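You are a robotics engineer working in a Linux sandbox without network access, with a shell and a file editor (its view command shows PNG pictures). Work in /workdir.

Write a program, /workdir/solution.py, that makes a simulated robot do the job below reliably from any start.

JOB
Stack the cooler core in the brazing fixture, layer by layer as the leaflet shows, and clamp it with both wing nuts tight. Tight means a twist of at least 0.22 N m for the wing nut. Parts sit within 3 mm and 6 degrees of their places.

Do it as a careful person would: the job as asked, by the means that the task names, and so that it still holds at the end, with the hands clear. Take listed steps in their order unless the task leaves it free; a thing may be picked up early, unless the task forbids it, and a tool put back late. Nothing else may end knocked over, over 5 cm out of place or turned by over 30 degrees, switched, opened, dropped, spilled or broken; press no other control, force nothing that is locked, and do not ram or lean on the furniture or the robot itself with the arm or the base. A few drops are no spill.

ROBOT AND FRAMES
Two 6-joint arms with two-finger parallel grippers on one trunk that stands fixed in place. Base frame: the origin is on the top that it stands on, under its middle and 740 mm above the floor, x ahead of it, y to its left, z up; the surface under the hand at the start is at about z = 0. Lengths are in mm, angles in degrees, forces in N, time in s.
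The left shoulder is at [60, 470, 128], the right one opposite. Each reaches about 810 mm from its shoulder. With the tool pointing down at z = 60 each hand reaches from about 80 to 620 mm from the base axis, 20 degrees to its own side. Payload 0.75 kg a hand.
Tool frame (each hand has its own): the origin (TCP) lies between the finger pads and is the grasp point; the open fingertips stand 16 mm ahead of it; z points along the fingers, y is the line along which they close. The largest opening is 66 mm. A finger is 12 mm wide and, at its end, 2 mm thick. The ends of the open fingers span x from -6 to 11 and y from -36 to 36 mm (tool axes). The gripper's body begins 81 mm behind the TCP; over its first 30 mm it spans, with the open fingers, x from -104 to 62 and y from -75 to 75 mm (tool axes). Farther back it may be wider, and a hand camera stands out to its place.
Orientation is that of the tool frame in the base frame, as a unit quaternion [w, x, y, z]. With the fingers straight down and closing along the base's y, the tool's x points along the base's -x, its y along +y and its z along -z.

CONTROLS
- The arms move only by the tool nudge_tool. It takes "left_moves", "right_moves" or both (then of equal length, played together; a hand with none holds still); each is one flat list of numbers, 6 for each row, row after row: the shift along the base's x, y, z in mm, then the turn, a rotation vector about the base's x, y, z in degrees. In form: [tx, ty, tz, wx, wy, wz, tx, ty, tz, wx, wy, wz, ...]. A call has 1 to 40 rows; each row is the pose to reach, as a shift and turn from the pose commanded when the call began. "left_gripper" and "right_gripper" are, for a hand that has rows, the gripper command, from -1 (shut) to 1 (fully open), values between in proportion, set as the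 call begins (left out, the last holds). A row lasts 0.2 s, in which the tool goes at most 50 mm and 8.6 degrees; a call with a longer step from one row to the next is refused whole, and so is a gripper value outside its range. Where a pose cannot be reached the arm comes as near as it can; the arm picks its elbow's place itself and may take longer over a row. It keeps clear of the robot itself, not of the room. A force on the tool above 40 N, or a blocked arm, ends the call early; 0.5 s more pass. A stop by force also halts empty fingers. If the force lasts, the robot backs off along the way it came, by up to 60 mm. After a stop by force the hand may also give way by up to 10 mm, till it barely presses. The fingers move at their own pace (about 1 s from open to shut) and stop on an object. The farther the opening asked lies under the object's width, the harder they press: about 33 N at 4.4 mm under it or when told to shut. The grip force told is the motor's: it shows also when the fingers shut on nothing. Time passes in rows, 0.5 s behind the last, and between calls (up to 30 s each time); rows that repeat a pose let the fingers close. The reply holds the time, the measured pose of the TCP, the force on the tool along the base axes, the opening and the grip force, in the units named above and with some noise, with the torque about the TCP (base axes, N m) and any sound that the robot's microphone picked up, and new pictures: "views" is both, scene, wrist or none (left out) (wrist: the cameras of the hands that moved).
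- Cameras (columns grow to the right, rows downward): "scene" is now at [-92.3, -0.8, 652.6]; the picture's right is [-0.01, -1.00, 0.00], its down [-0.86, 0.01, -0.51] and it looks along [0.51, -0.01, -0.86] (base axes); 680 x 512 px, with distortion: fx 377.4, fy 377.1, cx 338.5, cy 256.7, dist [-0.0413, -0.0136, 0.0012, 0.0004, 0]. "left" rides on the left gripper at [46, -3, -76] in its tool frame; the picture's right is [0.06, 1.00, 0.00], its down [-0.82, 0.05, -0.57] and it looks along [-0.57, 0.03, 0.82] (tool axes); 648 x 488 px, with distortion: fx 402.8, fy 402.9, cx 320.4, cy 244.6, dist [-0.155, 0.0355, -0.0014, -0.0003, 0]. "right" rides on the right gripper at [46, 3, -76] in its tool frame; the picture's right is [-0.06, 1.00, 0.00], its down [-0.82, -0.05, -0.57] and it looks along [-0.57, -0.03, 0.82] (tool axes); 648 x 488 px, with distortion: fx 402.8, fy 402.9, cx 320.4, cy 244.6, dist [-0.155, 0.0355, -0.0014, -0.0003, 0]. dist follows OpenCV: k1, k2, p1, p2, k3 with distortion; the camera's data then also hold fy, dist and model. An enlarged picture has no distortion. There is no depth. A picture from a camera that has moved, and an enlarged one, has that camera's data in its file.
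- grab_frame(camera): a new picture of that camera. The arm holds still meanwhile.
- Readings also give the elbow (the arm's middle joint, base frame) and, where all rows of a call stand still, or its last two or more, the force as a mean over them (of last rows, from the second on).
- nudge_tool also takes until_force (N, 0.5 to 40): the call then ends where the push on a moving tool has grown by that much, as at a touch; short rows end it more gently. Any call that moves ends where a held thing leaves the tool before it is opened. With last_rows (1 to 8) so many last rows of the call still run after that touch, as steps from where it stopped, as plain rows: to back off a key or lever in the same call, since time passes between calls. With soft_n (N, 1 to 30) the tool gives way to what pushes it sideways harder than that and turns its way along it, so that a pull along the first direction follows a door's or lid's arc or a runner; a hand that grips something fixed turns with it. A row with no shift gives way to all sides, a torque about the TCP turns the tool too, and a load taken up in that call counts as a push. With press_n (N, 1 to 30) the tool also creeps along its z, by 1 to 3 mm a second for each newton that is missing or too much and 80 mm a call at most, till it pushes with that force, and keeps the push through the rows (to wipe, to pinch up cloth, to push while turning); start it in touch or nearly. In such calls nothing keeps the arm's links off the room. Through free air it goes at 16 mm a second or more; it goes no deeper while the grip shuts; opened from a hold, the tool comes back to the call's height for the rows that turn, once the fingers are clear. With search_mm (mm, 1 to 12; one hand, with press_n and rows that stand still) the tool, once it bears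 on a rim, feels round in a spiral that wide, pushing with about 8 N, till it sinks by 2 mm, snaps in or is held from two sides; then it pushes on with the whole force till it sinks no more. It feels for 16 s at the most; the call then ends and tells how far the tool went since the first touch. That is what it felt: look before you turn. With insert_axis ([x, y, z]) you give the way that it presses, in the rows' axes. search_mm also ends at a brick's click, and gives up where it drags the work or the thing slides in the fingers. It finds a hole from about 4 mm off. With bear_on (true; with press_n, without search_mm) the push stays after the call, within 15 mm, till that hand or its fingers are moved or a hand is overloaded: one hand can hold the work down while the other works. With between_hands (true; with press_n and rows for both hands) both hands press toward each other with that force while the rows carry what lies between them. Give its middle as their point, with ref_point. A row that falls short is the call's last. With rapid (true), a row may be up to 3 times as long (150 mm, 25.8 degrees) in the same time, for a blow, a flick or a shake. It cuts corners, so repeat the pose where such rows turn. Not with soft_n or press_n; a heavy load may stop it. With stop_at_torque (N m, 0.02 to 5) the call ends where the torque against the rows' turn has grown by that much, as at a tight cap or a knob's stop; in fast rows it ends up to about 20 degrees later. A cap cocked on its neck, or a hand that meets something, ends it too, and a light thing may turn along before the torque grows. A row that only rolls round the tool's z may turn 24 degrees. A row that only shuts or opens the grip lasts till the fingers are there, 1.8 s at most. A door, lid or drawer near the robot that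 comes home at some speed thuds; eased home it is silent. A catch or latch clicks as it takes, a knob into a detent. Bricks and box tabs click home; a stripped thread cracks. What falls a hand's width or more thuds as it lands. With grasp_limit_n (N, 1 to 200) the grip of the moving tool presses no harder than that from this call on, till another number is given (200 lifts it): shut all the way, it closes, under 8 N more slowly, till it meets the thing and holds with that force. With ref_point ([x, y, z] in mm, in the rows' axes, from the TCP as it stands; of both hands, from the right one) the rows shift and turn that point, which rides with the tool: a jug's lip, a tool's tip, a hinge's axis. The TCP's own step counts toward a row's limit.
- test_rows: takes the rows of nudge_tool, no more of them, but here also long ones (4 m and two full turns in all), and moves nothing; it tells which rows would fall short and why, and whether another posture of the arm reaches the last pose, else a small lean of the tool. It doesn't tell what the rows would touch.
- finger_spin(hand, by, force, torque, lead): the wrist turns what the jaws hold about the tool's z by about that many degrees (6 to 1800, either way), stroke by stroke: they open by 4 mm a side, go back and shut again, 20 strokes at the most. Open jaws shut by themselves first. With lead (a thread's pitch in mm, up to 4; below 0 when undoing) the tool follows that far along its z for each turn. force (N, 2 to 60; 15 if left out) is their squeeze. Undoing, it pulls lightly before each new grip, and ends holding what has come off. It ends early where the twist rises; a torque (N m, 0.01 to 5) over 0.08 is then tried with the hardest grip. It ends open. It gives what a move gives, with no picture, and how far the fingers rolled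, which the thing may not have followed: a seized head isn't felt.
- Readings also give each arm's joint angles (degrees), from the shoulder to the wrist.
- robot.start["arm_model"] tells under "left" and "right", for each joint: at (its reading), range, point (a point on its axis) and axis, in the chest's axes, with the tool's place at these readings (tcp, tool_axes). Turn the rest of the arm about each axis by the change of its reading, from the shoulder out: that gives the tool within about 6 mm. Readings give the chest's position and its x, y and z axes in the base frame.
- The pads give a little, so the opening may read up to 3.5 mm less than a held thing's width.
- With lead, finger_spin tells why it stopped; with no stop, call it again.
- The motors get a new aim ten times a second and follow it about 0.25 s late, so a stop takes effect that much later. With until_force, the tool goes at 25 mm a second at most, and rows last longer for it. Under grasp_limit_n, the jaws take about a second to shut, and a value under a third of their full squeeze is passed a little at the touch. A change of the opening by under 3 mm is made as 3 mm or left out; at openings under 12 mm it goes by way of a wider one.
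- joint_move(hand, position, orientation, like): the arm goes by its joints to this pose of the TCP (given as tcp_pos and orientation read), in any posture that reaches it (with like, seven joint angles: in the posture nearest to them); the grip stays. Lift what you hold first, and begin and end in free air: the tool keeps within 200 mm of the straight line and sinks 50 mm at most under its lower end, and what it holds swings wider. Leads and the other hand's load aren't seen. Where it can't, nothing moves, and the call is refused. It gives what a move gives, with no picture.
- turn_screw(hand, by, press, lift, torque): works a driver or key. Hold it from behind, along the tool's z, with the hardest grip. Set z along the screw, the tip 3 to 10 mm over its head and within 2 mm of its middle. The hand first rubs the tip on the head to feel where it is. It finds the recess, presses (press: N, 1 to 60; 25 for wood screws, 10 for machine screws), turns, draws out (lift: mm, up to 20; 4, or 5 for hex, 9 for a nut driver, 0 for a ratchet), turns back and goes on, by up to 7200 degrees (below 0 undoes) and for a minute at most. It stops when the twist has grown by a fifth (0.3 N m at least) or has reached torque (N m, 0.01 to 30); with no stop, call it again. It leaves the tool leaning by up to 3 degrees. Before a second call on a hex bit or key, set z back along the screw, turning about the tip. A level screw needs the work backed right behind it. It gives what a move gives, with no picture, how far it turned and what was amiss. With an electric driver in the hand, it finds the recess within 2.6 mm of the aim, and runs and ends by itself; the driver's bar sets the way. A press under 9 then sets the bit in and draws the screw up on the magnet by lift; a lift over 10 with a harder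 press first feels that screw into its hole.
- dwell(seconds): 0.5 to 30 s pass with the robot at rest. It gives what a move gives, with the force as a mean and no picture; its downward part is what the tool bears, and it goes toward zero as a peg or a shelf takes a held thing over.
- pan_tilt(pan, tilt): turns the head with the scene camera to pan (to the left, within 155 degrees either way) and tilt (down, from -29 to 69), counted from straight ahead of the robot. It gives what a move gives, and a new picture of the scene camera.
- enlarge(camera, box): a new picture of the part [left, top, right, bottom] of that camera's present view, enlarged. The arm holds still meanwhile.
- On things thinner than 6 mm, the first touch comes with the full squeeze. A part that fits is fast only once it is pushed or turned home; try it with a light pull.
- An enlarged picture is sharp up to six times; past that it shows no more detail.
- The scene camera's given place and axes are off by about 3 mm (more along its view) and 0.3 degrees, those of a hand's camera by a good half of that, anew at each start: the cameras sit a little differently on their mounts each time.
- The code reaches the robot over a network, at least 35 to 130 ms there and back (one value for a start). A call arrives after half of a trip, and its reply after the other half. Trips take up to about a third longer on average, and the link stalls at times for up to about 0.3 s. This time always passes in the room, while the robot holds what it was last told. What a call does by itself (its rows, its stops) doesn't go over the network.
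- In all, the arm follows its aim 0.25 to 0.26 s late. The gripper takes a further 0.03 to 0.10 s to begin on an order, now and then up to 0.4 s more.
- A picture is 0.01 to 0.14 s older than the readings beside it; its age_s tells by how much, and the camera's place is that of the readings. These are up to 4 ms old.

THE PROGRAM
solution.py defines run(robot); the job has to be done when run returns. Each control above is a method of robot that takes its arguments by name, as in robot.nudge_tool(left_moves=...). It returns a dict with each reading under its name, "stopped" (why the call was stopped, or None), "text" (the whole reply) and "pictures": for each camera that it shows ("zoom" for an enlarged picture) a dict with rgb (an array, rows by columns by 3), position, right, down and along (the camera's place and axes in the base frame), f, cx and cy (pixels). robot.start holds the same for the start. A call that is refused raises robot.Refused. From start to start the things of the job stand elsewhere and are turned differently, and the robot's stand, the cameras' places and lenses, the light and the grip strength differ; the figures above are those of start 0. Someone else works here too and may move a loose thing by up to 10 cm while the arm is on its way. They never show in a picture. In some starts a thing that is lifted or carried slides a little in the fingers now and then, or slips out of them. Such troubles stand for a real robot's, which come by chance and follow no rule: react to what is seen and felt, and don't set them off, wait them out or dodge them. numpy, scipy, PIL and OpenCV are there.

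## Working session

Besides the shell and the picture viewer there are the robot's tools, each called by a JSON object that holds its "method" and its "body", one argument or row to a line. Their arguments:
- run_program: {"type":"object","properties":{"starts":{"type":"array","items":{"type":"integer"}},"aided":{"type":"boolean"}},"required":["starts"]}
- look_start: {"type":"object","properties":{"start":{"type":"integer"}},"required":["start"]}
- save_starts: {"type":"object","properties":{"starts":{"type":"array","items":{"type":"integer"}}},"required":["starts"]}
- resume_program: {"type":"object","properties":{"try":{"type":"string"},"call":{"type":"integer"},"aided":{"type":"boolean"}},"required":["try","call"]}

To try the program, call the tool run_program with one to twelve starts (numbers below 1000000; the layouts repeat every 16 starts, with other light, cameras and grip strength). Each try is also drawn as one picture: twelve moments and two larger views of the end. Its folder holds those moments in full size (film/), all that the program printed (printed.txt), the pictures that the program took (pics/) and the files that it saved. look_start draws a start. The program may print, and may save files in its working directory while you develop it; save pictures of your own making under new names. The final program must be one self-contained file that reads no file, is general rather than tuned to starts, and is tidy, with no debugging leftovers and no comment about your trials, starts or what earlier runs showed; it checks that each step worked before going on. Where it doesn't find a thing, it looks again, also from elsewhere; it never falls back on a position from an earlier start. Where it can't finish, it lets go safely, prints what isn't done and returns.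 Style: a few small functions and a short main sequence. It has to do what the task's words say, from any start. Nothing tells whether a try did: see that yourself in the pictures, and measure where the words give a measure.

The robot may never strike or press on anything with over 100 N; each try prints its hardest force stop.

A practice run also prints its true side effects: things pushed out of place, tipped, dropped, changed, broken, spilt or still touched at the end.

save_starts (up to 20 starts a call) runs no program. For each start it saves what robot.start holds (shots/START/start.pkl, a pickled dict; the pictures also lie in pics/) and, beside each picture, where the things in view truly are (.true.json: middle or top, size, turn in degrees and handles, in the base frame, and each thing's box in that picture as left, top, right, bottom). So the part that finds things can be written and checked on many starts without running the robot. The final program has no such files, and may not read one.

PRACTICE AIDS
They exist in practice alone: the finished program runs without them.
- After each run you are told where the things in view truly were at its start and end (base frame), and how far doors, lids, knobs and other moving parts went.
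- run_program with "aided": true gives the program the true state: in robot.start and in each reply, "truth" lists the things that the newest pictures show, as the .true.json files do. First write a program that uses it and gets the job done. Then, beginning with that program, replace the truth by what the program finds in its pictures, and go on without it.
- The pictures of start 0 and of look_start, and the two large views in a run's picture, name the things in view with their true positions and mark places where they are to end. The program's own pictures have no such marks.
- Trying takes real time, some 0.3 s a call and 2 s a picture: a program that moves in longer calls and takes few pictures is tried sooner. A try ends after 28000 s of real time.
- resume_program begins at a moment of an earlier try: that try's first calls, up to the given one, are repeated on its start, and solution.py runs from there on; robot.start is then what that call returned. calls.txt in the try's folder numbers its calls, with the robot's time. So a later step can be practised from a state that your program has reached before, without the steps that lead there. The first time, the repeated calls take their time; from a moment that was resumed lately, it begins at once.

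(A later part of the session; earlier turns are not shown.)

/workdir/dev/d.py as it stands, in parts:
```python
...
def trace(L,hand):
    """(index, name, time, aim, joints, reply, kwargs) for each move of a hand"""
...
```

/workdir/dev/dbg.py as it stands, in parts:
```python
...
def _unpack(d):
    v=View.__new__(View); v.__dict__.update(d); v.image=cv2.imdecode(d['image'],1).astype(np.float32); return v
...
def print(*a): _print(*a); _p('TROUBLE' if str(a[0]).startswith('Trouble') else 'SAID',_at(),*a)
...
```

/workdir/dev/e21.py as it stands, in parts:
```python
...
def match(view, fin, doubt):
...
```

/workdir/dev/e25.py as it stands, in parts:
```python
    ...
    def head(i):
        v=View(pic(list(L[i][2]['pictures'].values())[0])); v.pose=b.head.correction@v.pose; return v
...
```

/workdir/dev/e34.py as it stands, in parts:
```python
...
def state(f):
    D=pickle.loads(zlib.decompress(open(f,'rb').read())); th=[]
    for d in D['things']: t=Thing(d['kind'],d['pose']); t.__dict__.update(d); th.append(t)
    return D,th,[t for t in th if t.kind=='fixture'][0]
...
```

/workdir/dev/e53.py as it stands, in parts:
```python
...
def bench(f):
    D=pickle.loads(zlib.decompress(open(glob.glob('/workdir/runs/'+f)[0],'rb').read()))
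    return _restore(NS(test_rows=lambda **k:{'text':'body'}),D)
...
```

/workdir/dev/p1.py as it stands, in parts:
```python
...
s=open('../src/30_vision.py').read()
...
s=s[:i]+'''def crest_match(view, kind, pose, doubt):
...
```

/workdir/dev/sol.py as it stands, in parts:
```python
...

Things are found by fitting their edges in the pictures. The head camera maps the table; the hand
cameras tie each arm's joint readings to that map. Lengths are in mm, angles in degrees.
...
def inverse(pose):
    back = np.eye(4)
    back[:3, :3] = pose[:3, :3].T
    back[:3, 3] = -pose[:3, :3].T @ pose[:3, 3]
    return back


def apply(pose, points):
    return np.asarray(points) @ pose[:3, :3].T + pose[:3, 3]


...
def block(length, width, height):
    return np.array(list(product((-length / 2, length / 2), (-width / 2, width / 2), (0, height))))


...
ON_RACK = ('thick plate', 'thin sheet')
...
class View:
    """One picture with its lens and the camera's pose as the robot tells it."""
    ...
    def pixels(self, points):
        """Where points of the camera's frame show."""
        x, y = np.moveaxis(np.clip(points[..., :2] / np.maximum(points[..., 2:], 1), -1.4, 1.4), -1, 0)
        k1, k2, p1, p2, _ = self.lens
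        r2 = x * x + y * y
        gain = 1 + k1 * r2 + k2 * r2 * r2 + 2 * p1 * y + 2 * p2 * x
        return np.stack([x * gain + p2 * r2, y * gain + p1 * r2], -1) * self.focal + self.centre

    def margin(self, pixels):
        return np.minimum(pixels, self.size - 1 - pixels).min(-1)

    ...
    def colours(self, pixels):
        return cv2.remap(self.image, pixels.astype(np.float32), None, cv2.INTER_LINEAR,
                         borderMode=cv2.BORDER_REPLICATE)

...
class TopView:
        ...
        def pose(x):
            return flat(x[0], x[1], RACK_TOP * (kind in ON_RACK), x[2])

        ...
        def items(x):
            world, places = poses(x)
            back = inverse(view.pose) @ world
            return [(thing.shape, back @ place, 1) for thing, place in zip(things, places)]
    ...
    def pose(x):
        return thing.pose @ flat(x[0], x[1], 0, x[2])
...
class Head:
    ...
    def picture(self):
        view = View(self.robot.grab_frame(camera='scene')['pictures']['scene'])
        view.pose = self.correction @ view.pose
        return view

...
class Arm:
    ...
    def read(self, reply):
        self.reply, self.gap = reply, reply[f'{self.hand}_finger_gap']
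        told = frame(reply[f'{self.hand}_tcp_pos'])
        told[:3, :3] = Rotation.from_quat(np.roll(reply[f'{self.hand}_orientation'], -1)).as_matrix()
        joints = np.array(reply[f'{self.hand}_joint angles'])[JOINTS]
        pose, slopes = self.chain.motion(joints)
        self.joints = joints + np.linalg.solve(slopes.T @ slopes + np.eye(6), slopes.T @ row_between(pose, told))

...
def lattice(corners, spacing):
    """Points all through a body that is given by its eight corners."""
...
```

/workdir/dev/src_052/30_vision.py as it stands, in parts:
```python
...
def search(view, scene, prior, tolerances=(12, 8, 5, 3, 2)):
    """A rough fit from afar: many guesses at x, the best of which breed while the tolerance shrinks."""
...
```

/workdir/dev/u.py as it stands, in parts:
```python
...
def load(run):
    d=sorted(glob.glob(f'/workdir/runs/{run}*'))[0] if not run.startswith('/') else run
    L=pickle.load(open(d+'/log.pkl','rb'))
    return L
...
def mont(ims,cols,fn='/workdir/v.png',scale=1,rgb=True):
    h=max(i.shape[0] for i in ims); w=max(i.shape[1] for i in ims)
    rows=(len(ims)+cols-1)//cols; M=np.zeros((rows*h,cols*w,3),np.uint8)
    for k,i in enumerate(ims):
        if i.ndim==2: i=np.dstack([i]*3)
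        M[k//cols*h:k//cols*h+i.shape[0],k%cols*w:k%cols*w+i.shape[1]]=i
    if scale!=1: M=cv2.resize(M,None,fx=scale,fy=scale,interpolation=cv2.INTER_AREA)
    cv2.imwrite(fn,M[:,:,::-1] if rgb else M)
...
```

View /workdir/v.png

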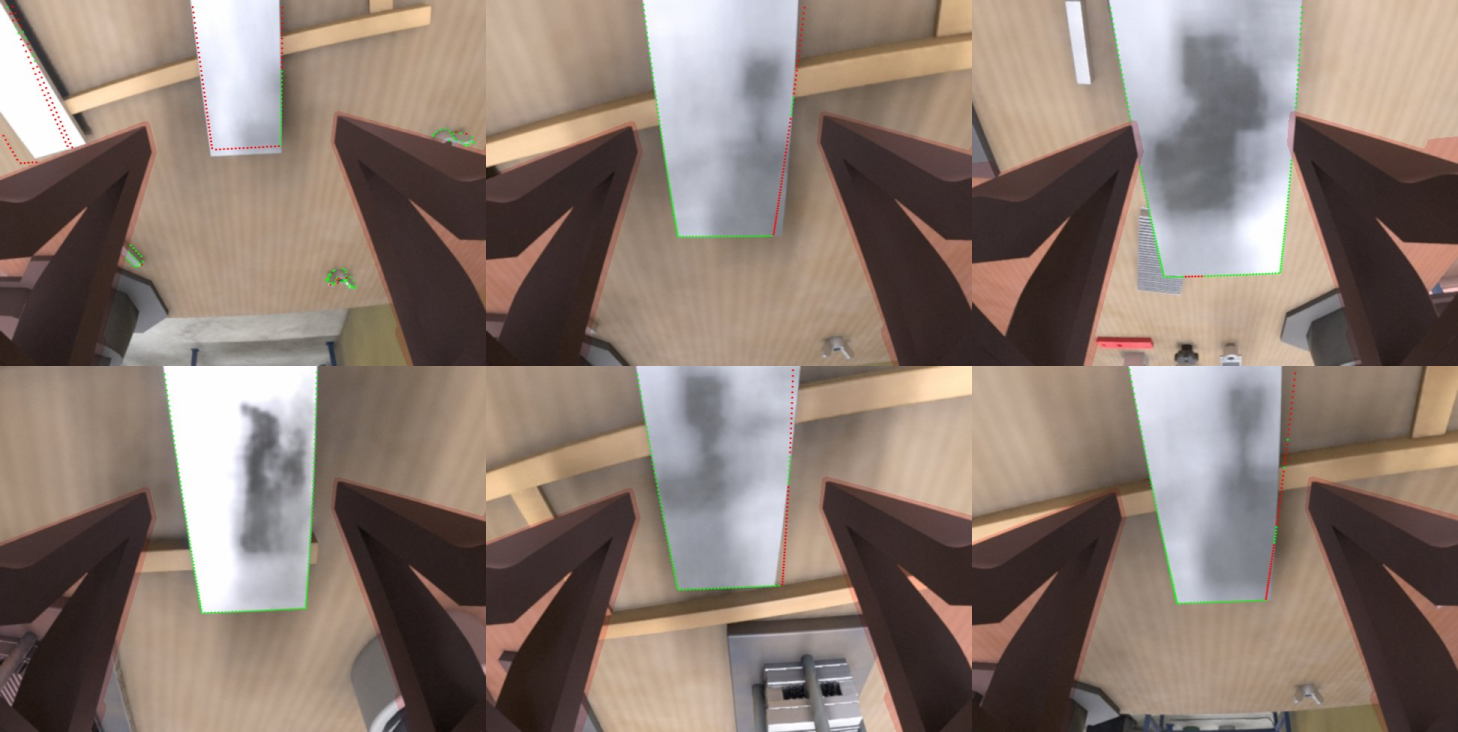

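```bash
cd /workdir/dev; python3 - <<'E'
from u import *
import pickle,glob
L=pickle.load(open('/workdir/runs/057_start282/log.pkl','rb'))
idx=[i for i,l in enumerate(L) if l[0]=='grab_frame' and l[1].get('camera')=='scene']
print(idx)
ims=[]
for want in (236,256,446,470,509,628):
    i=min(idx,key=lambda k:abs(k-want))
    im=cv2.imdecode(L[i][2]['pictures']['scene']['rgb'],1)[:,:,::-1].copy()
    im=cv2.resize(im[150:470,260:680],(630,480)); cv2.putText(im,str(i),(10,30),0,1,(0,0,255),2); ims.append(im)
mont(ims,3,rgb=False,scale=.75)
E
sed -n '228,252p' ../runs/057_start282/trace.txt | cut -c1-150
```

```text
[79, 114, 161, 196, 237, 256, 268, 324, 362, 392, 446, 470, 482, 509, 521, 584, 628, 665, 700, 784, 787, 799, 808, 840, 864, 910, 922, 931, 966, 1021, 1023, 1056, 1059, 1112, 1115, 1174, 1256, 1288]
 take left thin sheet [386.5  34.1  -0.5] yaw 84 hold [-20.    0.   -1.6] lean 5 cost 5.0  to [265.1  68.   49.4] @489 t926
  fit 92 @492 take_bearings q 0.90/417 s 0.88 x [ 0.2  0.6 -0.8 -0.   0.  -0. ]
  lower z28 [ 0.6  0.2  2.9 -0.  -0.1  0.3] @493
  fit 93 @494 look_at/hand thin sheet q 1.00/135 s 0.98 x [ 0.6  0.1 -0.6 -0.  -0.  -0.1]
  top 0.5
  lower z-3 [-1.1 -0.8  2.5 -0.4 -0.2 -0.1] @498
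  trim z-0 [-0.6 -0.6  0.3 -0.3 -0.5  0.1] @500
TROUBLE @501 t956 Trouble: the jaws closed to 0 mm on the thin sheet.
  hunt thin sheet [401.2  33.2   0.8] ypr [89.7  0.   0. ] @510 t973
  hunt thin sheet [401.3  33.3   0.7] ypr [89.6  0.   0. ] @517 t993
  fit 94 @517 track_down q 0.88/356 s 0.33 x [-0.  -0.1 -0.2 -0.   0.  -0.4]
  tracked thin sheet [401.4  33.3   0.6] ypr [89.2  0.  -0. ] @517 t993
survey @528 t1017 missing []
== thin sheet @528 t1017
 take right thin sheet [401.4  33.3  -0.2] yaw -91 hold [60.   0.  -1.1] lean 10 cost 23.5  to [ 310.  -151.1   12. ] @528 t1017
  fit 95 @531 take_bearings q 0.89/324 s 0.82 x [-0.4 -0.   0.1  0.1 -0.1 -0. ]
  lower z29 [ 0.2  0.7 -0.4 -0.   0.   0.2] @532
  fit 96 @533 look_at/hand thin sheet q 1.00/81 s 0.99 x [ 1.2  0.2 -0.1 -0.  -0.  -0. ]
  top 1.3
  lower z-1 [ 1.6 -0.8  3.   0.2 -0.1 -0.1] @537
  trim z2 [-0.3 -0.2  0.2  0.3  0.3 -0.1] @538
 took gap 53.3 force 10.5 @539 t1047
  lower z44 [ 1.9 -0.6  1.2  0.  -0.3 -0.1] @544
  lower z14 [-0.  -1.2 -1.9 -0.4  0.2  0. ] @546
 take right thin sheet [ 310.2 -152.1   12. ] yaw -93 hold [ 0.   0.  -6.6] lean 5 cost 0.9  to [265.1  68.   49.4] @551 t1072
```

View /workdir/v.png

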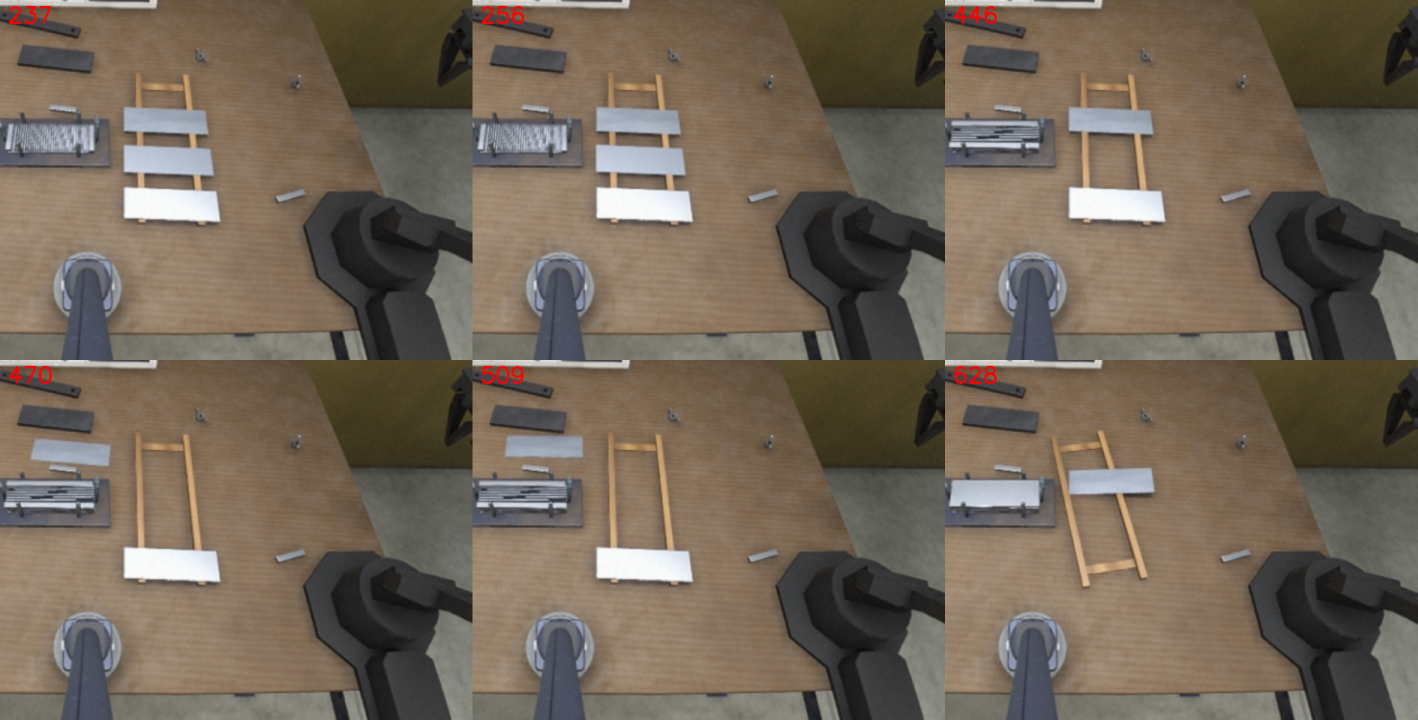

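```bash
cd /workdir/runs; for s in 277 279 281 280; do echo "--- $s"; grep -B7 -A6 "too early" 057_start$s/trace.txt | cut -c1-150; done; echo --- 284; grep -B14 -A3 "stuck above" 057_start284/trace.txt | cut -c1-150
```

```text
--- 277
  trim z2 [ 0.4  0.5  0.   0.1 -0.1 -0.1] @841
 took gap 27.8 force 24.9 @842 t1371
  fit 137 @847 check_grip/hand pressure bar q 0.98/169 s 0.98 x [ 0.6 -0.2 -0.6  0.1 -0.4  0.1]
  trim z101 [-0.  -0.   0.8  0.6  0.2 -0. ] @850
  fit 138 @851 check_grip/hand pressure bar q 0.95/169 s 0.89 x [ 0.1  0.   0.2  0.1  0.2 -0. ]
  fit 139 @852 check_aim/head pressure bar q 1.00/211 s 1.00 x [-0.1  0.8  0.6 -0.1  0.3 -0.1]
  trim z100 [ 1.3 -0.5 -0.   0.6 -0.1 -0.2] @856
TROUBLE @857 t1394 Trouble: the right hand met something 24 mm too early.
  lower z32 [-0.9 -1.3  1.7 -0.1  0.1 -0.1] @863
  lower z2 [ 1.4  1.4  1.5  0.  -0.1 -0.1] @864
survey @880 t1425 missing []
== pressure bar @880 t1425
 take right pressure bar [ 400.7 -103.7    0. ] yaw 83 hold [0.  0.  1.5] lean 0 cost 0.0  to [262.7 -27.9  68.9] @880 t1425
  fit 140 @883 take_bearings q 0.85/478 s 0.82 x [ 0.2  0.3 -0.1 -0.   0.   0. ]
--- 279
 took gap 27.7 force 30.9 @635 t1224
  fit 119 @640 check_grip/hand pressure bar q 1.00/162 s 0.95 x [-0.  -0.2 -0.1 -0.1  0.1 -0.4]
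  trim z101 [-0.1 -0.2  0.1  0.1 -0.3  0.1] @642
  fit 120 @643 check_grip/hand pressure bar q 0.97/162 s 0.91 x [ 0.3  0.   0.  -0.1  0.1 -0. ]
  fit 121 @643 check_grip/hand pressure bar q 0.99/162 s 0.95 x [ 0.2 -0.  -0.  -0.1  0.   0. ]
  fit 122 @644 check_aim/head pressure bar q 1.00/167 s 1.00 x [-0.2 -0.3 -0.4 -0.3  0.  -0. ]
  trim z102 [-0.3 -0.3 -0.   0.1  0.   0.1] @644
TROUBLE @645 t1240 Trouble: the left hand met something 28 mm too early.
  lower z33 [-0.5 -0.  -3.3  0.   0.1  0. ] @653
  lower z3 [ 0.6  0.3 -0.7 -0.  -0.   0.2] @655
survey @671 t1273 missing []
== pressure bar @671 t1273
 take left pressure bar [491.2  92.2   0. ] yaw 91 hold [0.  0.  3.3] lean 20 cost 4.0  to [263.5  70.2  68.9] @671 t1273
  fit 123 @674 take_bearings q 0.86/139 s 0.82 x [ 0.1 -0.1  0.2  0.  -0.   0. ]
--- 281
  trim z2 [-0.4 -0.2  0.6  0.1  0.  -0.1] @631
 took gap 27.9 force 32.4 @632 t1246
  fit 132 @637 check_grip/hand pressure bar q 1.00/164 s 0.98 x [-0.3 -0.3  1.   0.   0.2  0.3]
  trim z100 [-0.4 -0.  -0.3  0.3  0.2  0.1] @640
  fit 133 @641 check_grip/hand pressure bar q 0.99/161 s 0.95 x [-0.3 -0.1 -1.   0.  -0.8  0. ]
  fit 134 @642 check_aim/head pressure bar q 1.00/210 s 1.00 x [-0.1 -0.4 -0.4  0.1  0.4 -0.2]
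  trim z102 [-0.2 -0.6  1.3  0.  -0.2  0. ] @646
TROUBLE @647 t1270 Trouble: the left hand met something 25 mm too early.
  lower z33 [-1.2 -0.9  0.2 -0.1 -0.1  0.3] @653
  lower z3 [ 0.2 -0.5 -1.   0.   0.1 -0. ] @654
survey @670 t1301 missing []
== pressure bar @670 t1301
 take left pressure bar [404.  201.5   0. ] yaw 71 hold [0.  0.  1.5] lean 0 cost 0.0  to [265.5  73.2  68.8] @670 t1301
  fit 135 @673 take_bearings q 0.80/85 s 0.55 x [ 0.6 -0.   0.   0.   0.1  0. ]
--- 280
  fit 121 @558 check_grip/hand graphite block q 1.00/144 s 0.99 x [-0.  0.  0. -0.  0.  0.]
  fit 122 @559 check_aim/head graphite block q 1.00/183 s 1.00 x [ 0.1 -0.2  0.3 -0.1 -0.   0. ]
  trim z100 [ 0.3 -0.1  1.7  0.4 -0.   0.1] @559
  lower z70 [-0.3  0.7  1.2 -0.1  0.   0. ] @560
  lower z67 [ 0.1  1.9  4.9 -0.  -0.2  0.2] @562
  lower z64 [-1.2 -2.2  1.5 -0.5 -0.1  0.1] @563
  lower z61 [ 0.6  2.2  2.2  0.1 -0.1  0.2] @567
TROUBLE @569 t1086 Trouble: the left hand met something 7 mm too early.
  lower z32 [-0.3  0.2  1.7 -0.2 -0.1 -0.1] @579
  lower z2 [ 0.1 -0.8 -0.1 -0.2 -0.   0.1] @582
survey @598 t1130 missing []
== graphite block @598 t1130
 take left graphite block [381.1  35.7   0. ] yaw -104 hold [0.  0.  1.5] lean 0 cost 0.0  to [261.4  17.7  58.9] @598 t1130
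  fit 123 @601 take_bearings q 0.88/573 s 0.85 x [ 0.2  0.1 -0.2 -0.   0.   0. ]
--- 284
  spin 123/123 Tz 0.03 gap 19.2 [260.6 -17.4  95.1] @854
  spin 131/131 Tz 0.06 gap 19.2 [260.5 -17.4  94.9] @855
  spin 139/139 Tz 0.08 gap 19.2 [260.5 -17.3  94.6] @856
  spin 147/147 Tz 0.05 gap 19.2 [260.5 -17.3  94.2] @857
  spin 155/155 Tz 0.07 gap 19.2 [260.5 -17.3  94.1] @858
  spin 163/163 Tz 0.04 gap 19.2 [260.4 -17.4  92.5] @859
  trim z80 [ 0.5  0.  -4.2  0.9 -0.5  0.1] @861
  @862 nudge_tool stopped: stopped in row 9 (right hand): the torque grew by the amount asked; the commanded pose is now the measured one stopped in r
  spin -12/150 Tz 0.10 gap 30.3 [261.7 -21.4  90.4] @862
  spin -5/-4 Tz 0.23 gap 31.2 [261.8 -23.   90.3] @863
  spin -48/-50 Tz 0.03 gap 54.2 [262.1 -21.2  90. ] @864
  fit 164 @865 locate_nut/hand wing nut q 0.96/149 s 0.93 x [-0.4  0.4 -0.5  0.  -0.   5.5]
  fit 165 @865 locate_nut/hand wing nut q 0.89/148 s 0.86 x [ -0.2   0.4  -0.3   0.    0.  -23.9]
  nut True z 83.1
TROUBLE @865 t1655 Trouble: a wing nut is stuck above the pressure bar.
survey @881 t1672 missing []
== tighten @881 t1672
  fit 166 @884 locate_nut/head wing nut q 0.94/112 s 0.92 x [ 0.6 -0.1  3.1  0.  -0.   1.8]
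```

```bash
cd /workdir/runs; grep -B16 -A32 "does not sit" 057_start286/trace.txt | cut -c1-150; echo; python3 - <<'E'
import glob,re,numpy as np
M=[]
for f in sorted(glob.glob('/workdir/runs/0[345]*_start*/trace.txt')):
    t=open(f).read()
    if '== thick plate' not in t or not t.lstrip().startswith(('fit','fin')): continue
    tops=[float(x) for x in re.findall(r'^  top ([\d.-]+)',t.split('== thick plate')[0],re.M)][-4:]
    if len(tops)==4: s=sorted(tops); M.append((round(s[2]-s[1],1),s,f[14:26]))
M.sort(); print(len(M)); [print(m) for m in M[:8]]; print(np.median([m[0] for m in M]))
E
```

```text
 take right wing nut [ 473.  -305.7    0. ] yaw 28 hold [0. 0. 4.] lean 0 cost 0.0  to [264.3 -13.4  93.4] @694 t1280
  fit 144 @697 take_bearings q 0.81/117 s 0.74 x [-0.2  0.2  0.3 -0.  -0.  -0. ]
  lower z34 [ 1.1 -0.2  2.7 -0.1 -0.3  0. ] @698
  fit 145 @699 look_at/hand wing nut q 0.84/107 s 0.81 x [-0.9  0.2  0.2  0.   0.  -2.2]
  top 20.2
  lower z4 [-0.4 -0.1  0.6 -0.  -0.  -0.3] @701
  trim z5 [-0.4 -0.1 -0.  -0.  -0.  -0.3] @701
 took gap 39.1 force 10.1 @702 t1297
  fit 146 @707 check_grip/hand wing nut q 0.89/103 s 0.82 x [-0.   0.   0.6  0.2  0.4 -0.1]
  trim z102 [ 0.   0.6  0.2  0.1  0.3 -0. ] @709
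  fit 147 @710 check_grip/hand wing nut q 0.90/104 s 0.85 x [-0.1 -0.1  0.3 -0.4 -0.2 -0.1]
  fit 148 @710 check_aim/hand fixture q 0.65/47 s 0.64 x [ 0.8  0.2  0.1 -0.  -0.   0. ]
  fit 149 @710 check_aim/hand fixture q 0.69/46 s 0.61 x [-0.1 -0.2 -0.   0.   0.  -0. ]
  trim z102 [ 0.1  0.2  0.5 -0.3 -0.  -0.1] @710
  lower z85 [ 0.1  4.7  2.2  0.9 -0.2  0.2] @712
  nut False z 78.0
TROUBLE @723 t1334 Trouble: the wing nut does not sit on its stud.
  hunt wing nut [274.6  -9.5  84.9] ypr [-169.    0.    0.] @727 t1338
  hunt wing nut [264.3 -10.1  99.7] ypr [179.4  -3.1  20.2] @734 t1358
  fit 150 @734 track_down q 0.89/283 s 0.88 x [-0.1  0.2  0.   0.8  0.1  0.5]
  tracked wing nut [264.5 -10.2  99.8] ypr [179.8  -3.2  21. ] @734 t1358
survey @745 t1383 missing []
  nut False z 78.0
== nut @748 t1383
 take left wing nut [263.9 -13.8  90.5] yaw 180 hold [0. 0. 4.] lean 0 cost 0.0  to [264.3 -13.4  93.4] @748 t1383
  fit 151 @752 take_bearings q 0.90/291 s 0.79 x [-0.3  1.3  0.7 -0.  -0.   0. ]
  lower z124 [ 0.8 -0.3 -2.4  0.2 -0.  -0.1] @753
  fit 152 @754 look_at/hand wing nut q 0.94/112 s 0.92 x [-0.4 -0.4 -0.3  0.3  0.1 -0.4]
  top 110.0
  lower z94 [-0.3  0.3 -1.   0.2  0.   0.1] @756
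  trim z94 [-0.3  0.3 -1.   0.2  0.   0.1] @756
 took gap 37.3 force 12.3 @757 t1408
  fit 153 @764 check_grip/hand wing nut q 0.79/107 s 0.77 x [ 0.4 -0.1  0.8  0.4  1.7  0.3]
  trim z100 [-1.6 -1.   0.9 -0.3 -0.2 -0.1] @769
  fit 154 @770 check_grip/hand wing nut q 0.35/106 s 0.29 x [ 3.6 -0.1  0.1  0.6 -0.3  0.1]
TROUBLE @770 t1435 Trouble: the wing nut does not show between the fingers.
  lower z32 [ 0.1 -0.1  0.2 -0.1 -0.   0.1] @774
  lower z2 [-0.2 -0.1  1.5  0.1  0.1  0. ] @775
survey @792 t1469 missing ['wing nut']
  hunt wing nut [168.8  -0.6  10.1] ypr [ 1.5 -0.1  0.2] @824 t1559
  hunt wing nut [168.1  -1.   10.8] ypr [ 1.3 -1.2  0.6] @831 t1580
  fit 155 @831 track_down q 0.90/236 s 0.89 x [-0.4  0.2 -0.2 -0.   0.  -0.3]
  tracked wing nut [167.7  -0.8  10.6] ypr [ 1.  -1.2  0.6] @831 t1580
  nut False z 78.0
== nut @837 t1604
 take left wing nut [167.9  -0.7   0.6] yaw 1 hold [0. 0. 4.] lean 0 cost 0.0  to [264.3 -13.4  93.4] @837 t1604
  fit 156 @840 take_bearings q 0.93/488 s 0.88 x [ 0.3 -0.1 -0.2  0.   0.   0. ]
  lower z35 [ 0.6 -0.7  0.7 -0.1  0.1  0.1] @841
  fit 157 @842 look_at/hand wing nut q 0.82/112 s 0.79 x [-0.3  0.7  0.  -0.   0.  -0. ]

90
(0.8, [12.7, 13.4, 14.2, 16.8], '043_start221')
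(1.1, [12.5, 13.4, 14.5, 16.4], '039_start220')
(1.1, [12.7, 13.5, 14.6, 16.6], '043_start220')
(1.1, [12.7, 13.7, 14.8, 17.0], '048_start252')
(1.2, [12.7, 13.4, 14.6, 16.9], '039_start221')
(1.2, [14.0, 14.8, 16.0, 17.8], '035_start216')
(1.3, [13.3, 13.8, 15.1, 17.0], '057_start285')
(1.3, [14.1, 14.6, 15.9, 17.8], '048_start259')
2.2
```

```bash
cd /workdir/runs; python3 - <<'E'
import glob,re,numpy as np
R={}
for f in sorted(glob.glob('/workdir/runs/0[345]*_start*/trace.txt')):
    kind=None
    for l in open(f):
        m=re.match(r' take \w+ (thick plate|thin sheet|\w+)',l)
        if m: kind=m[1]
        m=re.match(r' took gap ([\d.]+) force ([\d.]+)',l)
        if m and kind in('thick plate','thin sheet'): R.setdefault(kind,[]).append((float(m[1]),float(m[2])))
        m=re.search(r'stack_part/head (thick plate|thin sheet) q ([\d.]+).* x \[(.*)\]',l)
        if m: R.setdefault('z '+m[1],[]).append((float(m[3].split()[2]),float(m[2])))
for k,v in R.items():
    v=np.array(v); print(k,len(v),np.percentile(v[:,0],[0,2,10,50,90,98,100]),np.percentile(v[:,1],[0,10,50,90,100]))
v=np.array(R['thick plate']); print(np.polyfit(v[:,1],v[:,0],1))
E
cat ../src/30_vision.py | sed -n 1,228p
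```

```text
thick plate 190 [52.5 53.  53.1 53.3 53.5 53.6 53.6] [19.1  22.78 30.65 33.1  33.5 ]
z thick plate 194 [-2.2   -1.7   -1.2   -0.6    0.5    1.114  9.3  ] [0.82 0.92 0.99 1.   1.  ]
thin sheet 203 [52.9 53.2 53.2 53.4 53.5 53.5 53.8] [ 8.9  9.5 10.1 11.6 13. ]
z thin sheet 214 [-0.9 -0.7 -0.4 -0.   0.7  1.6  2.7] [0.74 0.82 0.94 1.   1.  ]
[-2.38697930e-02  5.39773952e+01]

# ---------------------------------------------------------------- fitting edges in pictures

def grown(image, by):
    return cv2.dilate(image, cv2.getStructuringElement(cv2.MORPH_ELLIPSE, (2 * by + 1,) * 2))


def softened(maps, tolerance):
    """Maps that also answer up to some pixels beside what they show."""
    return np.stack([cv2.GaussianBlur(grown(m, int(tolerance / 2)), (0, 0), tolerance / 2) for m in maps])


class View:
    """One picture with its lens and the camera's pose as the robot tells it."""

    def __init__(self, picture):
        self.image = cv2.GaussianBlur(picture['rgb'].astype(np.float32), (0, 0), 0.6)
        self.size = np.array(self.image.shape[1::-1])
        self.focal = np.array([picture['f'], picture.get('fy', picture['f'])])
        self.centre = np.array([picture['cx'], picture['cy']])
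        self.lens = picture.get('dist', [0] * 5)
        self.pose = from_axes([picture['right'], picture['down'], picture['along']], picture['position'])
        self.open = np.ones(self.image.shape[:2], np.uint8)
        rows = self.image[::4]
        self.grain = np.median(np.linalg.norm(rows[:, 2:] - rows[:, :-2], axis=2) / (rows[:, 1:-1].mean(2) + 25))

    def pixels(self, points):
        """Where points of the camera's frame show."""
        x, y = np.moveaxis(np.clip(points[..., :2] / np.maximum(points[..., 2:], 1), -1.4, 1.4), -1, 0)
        k1, k2, p1, p2, _ = self.lens
        r2 = x * x + y * y
        gain = 1 + k1 * r2 + k2 * r2 * r2 + 2 * p1 * y + 2 * p2 * x
        return np.stack([x * gain + p2 * r2, y * gain + p1 * r2], -1) * self.focal + self.centre

    def margin(self, pixels):
        return np.minimum(pixels, self.size - 1 - pixels).min(-1)

    def sees(self, pixels):
        seen = self.margin(pixels) > 4
        seen[seen] = self.open[tuple(pixels[seen].round().astype(int).T[::-1])] > 0
        return seen

    def colours(self, pixels):
        return cv2.remap(self.image, pixels.astype(np.float32), None, cv2.INTER_LINEAR,
                         borderMode=cv2.BORDER_REPLICATE)

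    def cover(self, points, rim):
        """Marks the image of a convex body, and a rim round it, as hidden."""
        ahead = points[points[:, 2] > 5]
        if len(ahead) > 2:
            hull = cv2.convexHull(self.pixels(ahead).round().astype(np.int32))
            cv2.fillConvexPoly(self.open, hull, 0)
            cv2.polylines(self.open, [hull], True, 0, 2 * rim)

    def edge_maps(self):
        """How much of an edge each pixel shows, for eight directions across it."""
        tone = np.log(self.image + 25)
        gx, gy = cv2.Sobel(tone, -1, 1, 0, scale=1 / 8), cv2.Sobel(tone, -1, 0, 1, scale=1 / 8)
        xx, xy, yy = [cv2.GaussianBlur((a * b).sum(2), (0, 0), 0.8) for a, b in ((gx, gx), (gx, gy), (gy, gy))]
        maps = []
        for angle in np.arange(8) * np.pi / 8:
            c, s = float(np.cos(angle)), float(np.sin(angle))
            across = c * c * xx + 2 * c * s * xy + s * s * yy
            strength = np.sqrt(np.maximum(4 * across - 3 * (xx + yy), 0))
            maps.append(np.clip((strength - 0.012) / 0.05, 0, 1) * self.open)
        return maps

    def nearest_edges(self, pixels, normals, reach):
        """Along each normal: how far off the likeliest edge lies, and how clear it is."""
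        steps = np.arange(-reach - 1, reach + 1.01, 0.5)
        lines = pixels[:, None] + steps[:, None] * normals[:, None]
        aside = normals[:, None, ::-1] * (1, -1)
        profile = sum(self.colours(lines + offset * aside) for offset in (-2, 0, 2)) / 3
        slope = np.linalg.norm(profile[:, 2:] - profile[:, :-2], axis=2) / (profile.mean((1, 2))[:, None] + 25)
        before, at, after, steps = slope[:, :-2], slope[:, 1:-1], slope[:, 2:], steps[2:-2]
        merit = ((at >= before) & (at > after)) * np.minimum(at, 0.12) * np.exp(-1.4 * (steps / reach) ** 2)
        best = np.arange(len(pixels)), merit.argmax(1)
        before, at, after = before[best], at[best], after[best]
        fine = 0.25 * np.clip((before - after) / np.minimum(before - 2 * at + after, -1e-6), -1, 1)
        return steps[best[1]] + fine, np.clip((at - min(self.grain, 0.04)) / 0.04, 0, 1) * (merit[best] > 0)


def expected_edges(view, scene, x, spacing):
    """The edge points that a scene should show: pixels, normals, derivatives by x, and whose they are.

    scene(x) lists (shape, pose in the camera's frame, weight); a weight of 0 only hides the others.
    """
    items = scene(x)
    own, owner, tangents = [], [], []
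    for k, (shape, pose, weight) in enumerate(items):
        if weight:
            eye = inverse(pose)[:3, 3]
            points, along = shape.outline(eye, spacing / weight * max(np.linalg.norm(eye), 90) / view.focal[0])
            own.append(points)
            owner.append(np.full(len(points), k))
            tangents.append(along @ pose[:3, :3].T)
    own, owner, tangents = np.vstack(own), np.concatenate(owner), np.vstack(tangents)

    def in_camera(items):
        poses = np.array([pose for _, pose, _ in items])[owner]
        return np.einsum('nij,nj->ni', poses[:, :3, :3], own) + poses[:, :3, 3]

    points = in_camera(items)
    seen = view.sees(view.pixels(points)) & (points[:, 2] > 20)
    for shape, pose, _ in items:
        back = inverse(pose)
        seen[seen] = ~shape.hides(back[:3, 3], apply(back, points[seen]))
    own, owner, points = own[seen], owner[seen], points[seen]
    pixels = view.pixels(points)
    normals = (view.pixels(points + 0.1 * tangents[seen]) - pixels)[:, ::-1] * (-1, 1)
    normals /= np.linalg.norm(normals, axis=1, keepdims=True) + 1e-9
    slopes = np.stack([(view.pixels(in_camera(scene(x + step))) - pixels) / 0.01 for step in np.eye(len(x)) / 100], -1)
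    return pixels, normals, slopes, owner


def search(view, scene, prior, tolerances=(12, 8, 5, 3, 2)):
    """A rough fit from afar: many guesses at x, the best of which breed while the tolerance shrinks."""
    size = len(prior)
    pixels, normals, slopes, _ = expected_edges(view, scene, np.zeros(size), 8)
    if len(pixels) < 10:
        return np.zeros(size)
    random = np.random.default_rng(0)
    some = random.permutation(len(pixels))[:300]
    pixels, normals, slopes = pixels[some], normals[some], slopes[some]
    direction = np.round(np.arctan2(normals[:, 1], normals[:, 0]) / np.pi * 8).astype(int) % 8
    stiffness, effect = np.linalg.inv(prior), np.einsum('nij,nik->jk', slopes, slopes) / len(slopes)
    guesses = random.normal(size=(4000, size)) @ np.linalg.cholesky(prior).T * 1.3
    sharp = view.edge_maps()
    for tolerance in tolerances:
        maps = softened(sharp, tolerance)
        jitter = np.linalg.cholesky(np.linalg.inv(effect * size / tolerance ** 2 + 4 * stiffness))
        for _ in range(2):
            shifts = (guesses @ slopes.reshape(-1, size).T).reshape(len(guesses), -1, 2)
            at = np.clip(pixels + shifts + 0.5, 0, view.size - 1).astype(int)
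            merit = maps[direction, at[..., 1], at[..., 0]].mean(1) - 0.003 * (guesses @ stiffness * guesses).sum(1)
            best = guesses[np.argsort(-merit)[:80]]
            guesses = np.vstack([best, np.repeat(best, 20, 0) + random.normal(size=(1600, size)) @ jitter.T])
    return best[0]


class Fit:
    """The x, drawn toward 0 by its prior covariance, that lays scenes on the edges of their views."""

    def __init__(self, shots, prior, guess=None, reaches=(5, 3, 3)):
        self.x = np.zeros(len(prior)) if guess is None else guess
        stiffness = np.linalg.inv(prior)
        for reach in reaches:
            rows = [self.measure(view, scene, reach) for view, scene in shots]
            slopes, offsets, clear, self.owner = (np.concatenate(part) for part in zip(*rows))
            step = np.zeros(len(prior))
            for _ in range(6):
                weights = clear / (1 + ((offsets - slopes @ step) / (0.3 * reach)) ** 2) ** 2 / 4
                information = slopes.T @ (slopes * weights[:, None]) + stiffness
                step = np.linalg.solve(information, slopes.T @ (weights * offsets) - stiffness @ self.x)
            self.x = self.x + step
        self.covariance = np.linalg.inv(information)
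        self.matched, self.slopes = clear * (np.abs(offsets - slopes @ step) < 0.6 * reach), slopes

    def measure(self, view, scene, reach):
        pixels, normals, slopes, owner = expected_edges(view, scene, self.x, 7)
        offsets, clear = view.nearest_edges(pixels, normals, reach) if len(pixels) else (owner, owner)
        return np.einsum('ni,nij->nj', normals, slopes), offsets, clear, owner

    def quality(self, item=None):
        """The share of the expected edges that were found, of all items or of one."""
        mine = self.matched if item is None else self.matched[self.owner == item]
        return mine.sum() / max(len(mine), 12)

    def support(self, unknowns):
        """The least share that was found of the edges that tell one of these unknowns."""
        telling = self.slopes[:, unknowns] ** 2
        return (self.matched @ telling / (telling.sum(0) + 1)).min()


def crest_match(view, kind, pose, doubt):
    """Shifts a fin in its plane till its crests cover the bright stripes that show. Gives how well, and the pose."""
    (axis, count), size = CRESTS[kind], SIZES[kind]
    order, cell = [axis, 1 - axis, 2], size[axis] / (count + 0.5) / 12
    comb = np.zeros((12 * count - 11, round(size[1 - axis] / cell)), np.float32)
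    comb[::12] = 1
    across, along = ((np.arange(length + 80) - (length + 79) / 2) * cell for length in comb.shape)
    points = np.stack(np.broadcast_arrays(across[:, None], along, size[2]), -1)[..., order]
    pixels = view.pixels(apply(inverse(view.pose) @ pose, points))
    tone, seen = np.log(view.colours(pixels).mean(2) + 25), view.sees(pixels)
    stripes = cv2.dilate(tone - (np.roll(tone, 6, 0) + np.roll(tone, -6, 0)) / 2, np.ones((3, 1))) * seen
    usual = np.maximum(cv2.dilate(cv2.blur(cv2.dilate(stripes, np.ones((13, 1))), (15, 25)), np.ones((25, 25))), 0.1)
    merit = cv2.matchTemplate(np.float32((np.clip(stripes / usual, 0, 1) - 0.35) * seen), comb, cv2.TM_CCORR)
    merit /= 0.65 * max((seen[40:-40, 40:-40] * comb).sum(), comb.sum() / 4)
    shifts = (np.indices(merit.shape).reshape(2, -1).T[:, order[:2]] - 40) * cell
    merit = merit.ravel() - 0.002 * (shifts ** 2 / np.diag(doubt)[:2]).sum(1)
    return merit.max(), pose @ flat(*shifts[merit.argmax()])


def locate_fin(view, fin, doubt):
    """Corrects a fin's pose in its plane by its crests, whose edges are too alike to fit. Tells whether it shows."""
    merit, pose = max((crest_match(view, fin.kind, fin.pose @ flat(yaw=yaw), doubt)
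                       for yaw in np.arange(-10, 10.1, 0.5) if yaw ** 2 <= 4 * doubt[5, 5]), key=first)
    if merit > 0.35:
        fin.pose = pose
    return merit > 0.35


def locate(view, thing, doubt, screens=(), must_tell=(0, 1), guesses=None, least=0.45):
    """Corrects a thing's pose, or the best of several guesses at it, by a view.

    Gives the doubt that is left, or None if the thing doesn't show there.
    """
    if thing.kind in CRESTS and (lies_flat(thing.pose) or not thing.astray):
        return doubt if locate_fin(view, thing, doubt) else None
    back = inverse(view.pose)
    screens = [(other.shape, back @ other.pose, 0) for other in screens if other is not thing]

    def merit(fit):
        return fit.quality() + sum(fit.support([unknown]) for unknown in must_tell)

    def fitted(pose):
        def scene(x):
            return [(thing.shape, back @ moved(pose, x), 1), *screens]
        fits = [Fit([(view, scene)], doubt, guess) for guess in (search(view, scene, doubt), None)]
        if thing.kind == 'long bar' and 0 in must_tell:  # its small ends count for little in the search
            rest = max(fits, key=merit).x[1:]
            fits += [Fit([(view, scene)], doubt, np.r_[x, rest]) for x in np.linspace(-2, 2, 11) * np.sqrt(doubt[0, 0])]
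        return max(fits, key=merit), pose
    fit, pose = max(map(fitted, guesses or [thing.pose]), key=lambda entry: entry[0].quality())
    if fit.quality() < least or fit.support(must_tell) < 0.25:
        return None
    thing.pose = moved(pose, fit.x)
    return fit.covariance
```

```bash
cd /workdir/dev; cat e34.py | head -30; cat > e60.py <<'E'
from e53 import *
import u
def setup(run):
    d=glob.glob('/workdir/runs/%s'%run)[0]
    L=pickle.load(open(d+'/log.pkl','rb'))
    f=sorted(glob.glob(d+'/state_thickplate_*.z'),key=lambda f:int(f[:-2].split('_')[-1]))[0]
    b=bench(f[14:]); views=[]
    for l in L[:16]:
        if l[0]=='enlarge' and len(views)<6:
            p=dict(l[2]['pictures']['zoom']); p['rgb']=cv2.imdecode(p['rgb'],1); v=View(p); v.pose=b.head.correction@v.pose; views.append(v)
    return b,views,L
if __name__=='__main__':
    ims=[]
    for run in('043_start221','039_start220','048_start252','057_start282'):
        b,views,L=setup(run); row=[]
        for t in sorted([t for t in b.things if t.kind in ON_RACK],key=lambda t:t.pose[0,3]):
            e=apply(t.pose,[(0,27,3),(0,-27,3)]); e=e[e[:,0].argmin()]
            v=max(views,key=lambda v:v.margin(v.pixels(apply(inverse(v.pose),e)))); p=v.pixels(apply(inverse(v.pose),e))
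            c=cv2.getRectSubPix(v.image,(70,40),tuple(map(float,p))); row.append(cv2.resize(c,None,fx=5,fy=5,interpolation=cv2.INTER_CUBIC))
        ims.append(np.hstack(row))
    cv2.imwrite('/workdir/v.png',np.clip(np.vstack(ims),0,255).astype(np.uint8)[:,:,::-1])
E
python3 e60.py
```

```text
from d import *
import zlib,re
exec(open('dbg.py').read().split('def _unpack')[1].join(['def _unpack','']).split('def _save')[0])
def state(f):
    D=pickle.loads(zlib.decompress(open(f,'rb').read())); th=[]
    for d in D['things']: t=Thing(d['kind'],d['pose']); t.__dict__.update(d); th.append(t)
    return D,th,[t for t in th if t.kind=='fixture'][0]
if __name__=='__main__':
  rows=[]
  for run in sorted(glob.glob('/workdir/runs/035_start*')):
    done=set()
    for f in sorted(glob.glob(run+'/state_shortbar_*.z'),key=lambda f:int(f.split('_')[-1][:-2])):
        D,th,fx=state(f); st=[t for t in th if t.stacked]
        if len(st) not in(3,11) or len(st) in done: continue
        done.add(len(st)); v=_unpack(D['before'][1]); v.open[:]=1; z=17 if len(st)==3 else 40
        xs,ys=np.meshgrid(np.arange(-85,85,1/6),np.arange(-6,6,1/2))
        im=v.colours(v.pixels(apply(inverse(v.pose)@fx.pose,np.dstack([xs,ys-12,0*xs+z+10])))); im=np.clip(255*(im/255)**.8,0,255).astype(np.uint8)
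        im=np.hstack([im[:,:250],im[:,-250:]]); im=cv2.resize(im,None,fx=2,fy=1.3); cv2.putText(im,run[-3:],(0,14),0,.5,(255,0,0),1)
        for x in (-69.5+1,69.5+1): c=int((x+85)*12) if x<0 else int(1000-(85-x)*12); im[:8,c]=(255,0,0)
        rows.append(im)
  mont(rows,1)
```

View /workdir/v.png

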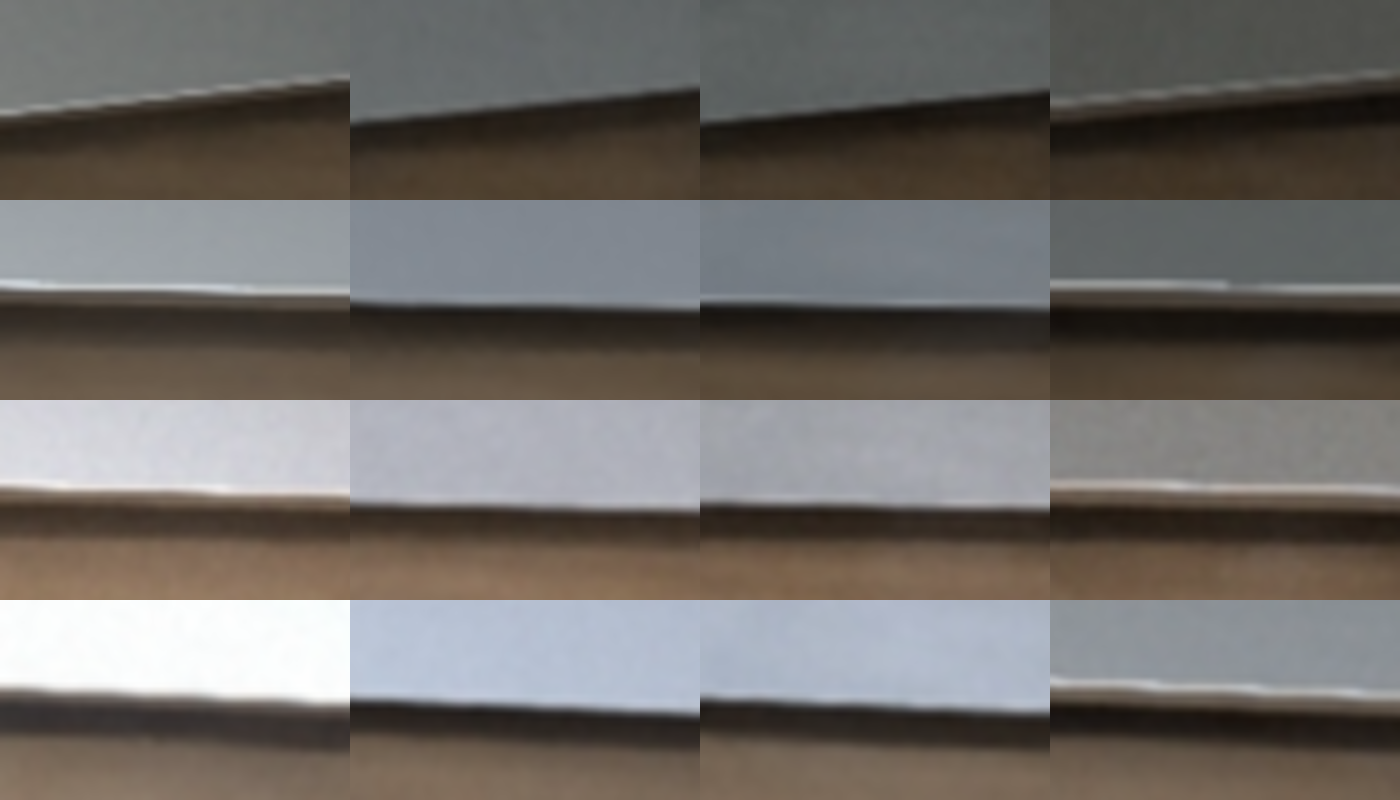

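```bash
cd /workdir/dev; cat > e61.py <<'E'
from e53 import *
R=[]
for d in sorted(glob.glob('/workdir/runs/0[345]*_start*')):
    fs=sorted(glob.glob(d+'/state_thickplate_*.z'),key=lambda f:int(f[:-2].split('_')[-1]))
    if not fs or int(fs[0][:-2].split('_')[-1])>130 or not os.path.exists(d+'/trace.txt'): continue
    t=open(d+'/trace.txt').read(); tops=[float(x) for x in re.findall(r'^  top ([\d.-]+)',t.split('== thick plate')[0],re.M)][-4:]
    try: D,th,fx=state(fs[0]); v=_unpack(D['before'][0])
    except Exception as e: continue
    P=[t for t in th if t.kind in ON_RACK]
    if len(tops)!=4 or any(p.stacked for p in P): continue
    c=np.array([v.colours(v.pixels(apply(inverse(v.pose)@p.pose,lattice(block(140,40,0),(10,10,9))))[None])[0].mean(0) for p in P])
    blue=100*np.log(c[:,2]/c[:,0]); k=np.array([p.kind=='thick plate' for p in P]); tops=np.array(tops)
    s=tops-0.3*blue
    R.append((blue[~k].min()-blue[k].max(),tops[k].min()-tops[~k].max(),s[k].min()-s[~k].max(),c.max()))
R=np.array(R); print(len(R)); print(R[np.argsort(R[:,0])[:8]]); print(np.percentile(R,[0,5,50,95,100],axis=0))
E
sed -i '1a import os' e61.py; python3 e61.py
```

```text
0Traceback (most recent call last):
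  File "/workdir/dev/e61.py", line 16, in <module>
    R=np.array(R); print(len(R)); print(R[np.argsort(R[:,0])[:8]]); print(np.percentile(R,[0,5,50,95,100],axis=0))
                                                     ~^^^^^
IndexError: too many indices for array: array is 1-dimensional, but 2 were indexed
```

```bash
cd /workdir/dev; sed -i 's/except Exception as e: continue/except Exception as e: print(e); continue/' e61.py; python3 e61.py 2>&1 | sort | uniq -c | head -5; ls ../runs/057_start282/state_thick*; cat d.py
```

```text
      1                                                      ~^^^^^
      1     R=np.array(R); print(len(R)); print(R[np.argsort(R[:,0])[:8]]); print(np.percentile(R,[0,5,50,95,100],axis=0))
      1   File "/workdir/dev/e61.py", line 16, in <module>
      1 0
      1 IndexError: too many indices for array: array is 1-dimensional, but 2 were indexed
../runs/057_start282/state_thickplate_80.z
../runs/057_start282/state_thickplate_809.z
../runs/057_start282/state_thickplate_847.z
../runs/057_start282/state_thickplate_871.z
../runs/057_start282/state_thickplate_929.z
import numpy as np, cv2, pickle, glob, sys, time
from u import load,pic,mont,plot
from sol import *
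import sol
def draw(view,scene,x,scale=1,spacing=5,box=None):
    im=view.image.copy(); im[view.open==0]*=(1,.7,.7); im=np.clip(im*min(2.0,max(1,110/im.mean())),0,255).astype(np.uint8)
    im=cv2.resize(im,None,fx=scale,fy=scale,interpolation=cv2.INTER_CUBIC)
    p,n,_,o=expected_edges(view,scene,x,spacing)
    if len(p):
        e,c=view.nearest_edges(p,n,2)
        for u,ee,cc in zip(p,e,c): cv2.circle(im,tuple(np.round(((u+.5)*scale-.5)*16).astype(int)),11,(0,255,0) if abs(ee)<1.2 and cc>.4 else (255,0,0),-1,cv2.LINE_AA,4)
    if box is not None: im=im[int(box[1]*scale):int(box[3]*scale),int(box[0]*scale):int(box[2]*scale)]
    return im
def tiles(i):
    L=load('00%d_start%d'%(4 if i<8 else 5,i))
    return [View(pic(r['pictures']['zoom'])) for n,k,r,c in L if n=='enlarge'],[r['truth'] for n,k,r,c in L if n=='pan_tilt'][0]
NAMES={'thick side plate':'thick plate','thin parting sheet':'thin sheet'}
def true_things(tr):
    out=[]
    for t in tr:
        k=NAMES.get(t['name'],t['name'])
        if k in SIZES: out.append(Thing(k,flat(*t['centre'][:2],t['foot_top_z'][0],t['yaw']+(90 if k=='wing nut' else 0))))
    return out
class Fake:
    def test_rows(s,**k): return {'text':'body'}
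    def __init__(s,L): s.start=dict(L[0][2]); s.start['pictures']={k:pic(v) for k,v in s.start['pictures'].items()}
def trace(L,hand):
    """(index, name, time, aim, joints, reply, kwargs) for each move of a hand"""
    a=Arm(Fake(L),hand); cmd=a.chain.pose(a.joints); out=[]; aim=a.joints
    for i,(n,k,r,_) in enumerate(L):
        if 'refused' in r or hand+'_tcp_pos' not in r: continue
        if n=='joint_move' and k['hand']==hand: cmd=frame(k['position']); cmd[:3,:3]=Rotation.from_quat(np.roll(k['orientation'],-1)).as_matrix()
        elif hand+'_moves' in k:
            row=np.array(k[hand+'_moves'][-6:]); c=frame(turn=row[3:])@cmd; c[:3,3]=cmd[:3,3]+row[:3]; cmd=c
        elif n!='dwell': continue
        a.read(r); aim=a.chain.solve(cmd,a.joints); out.append((i,n,r['time'],aim,a.joints,r,k))
    return out
```

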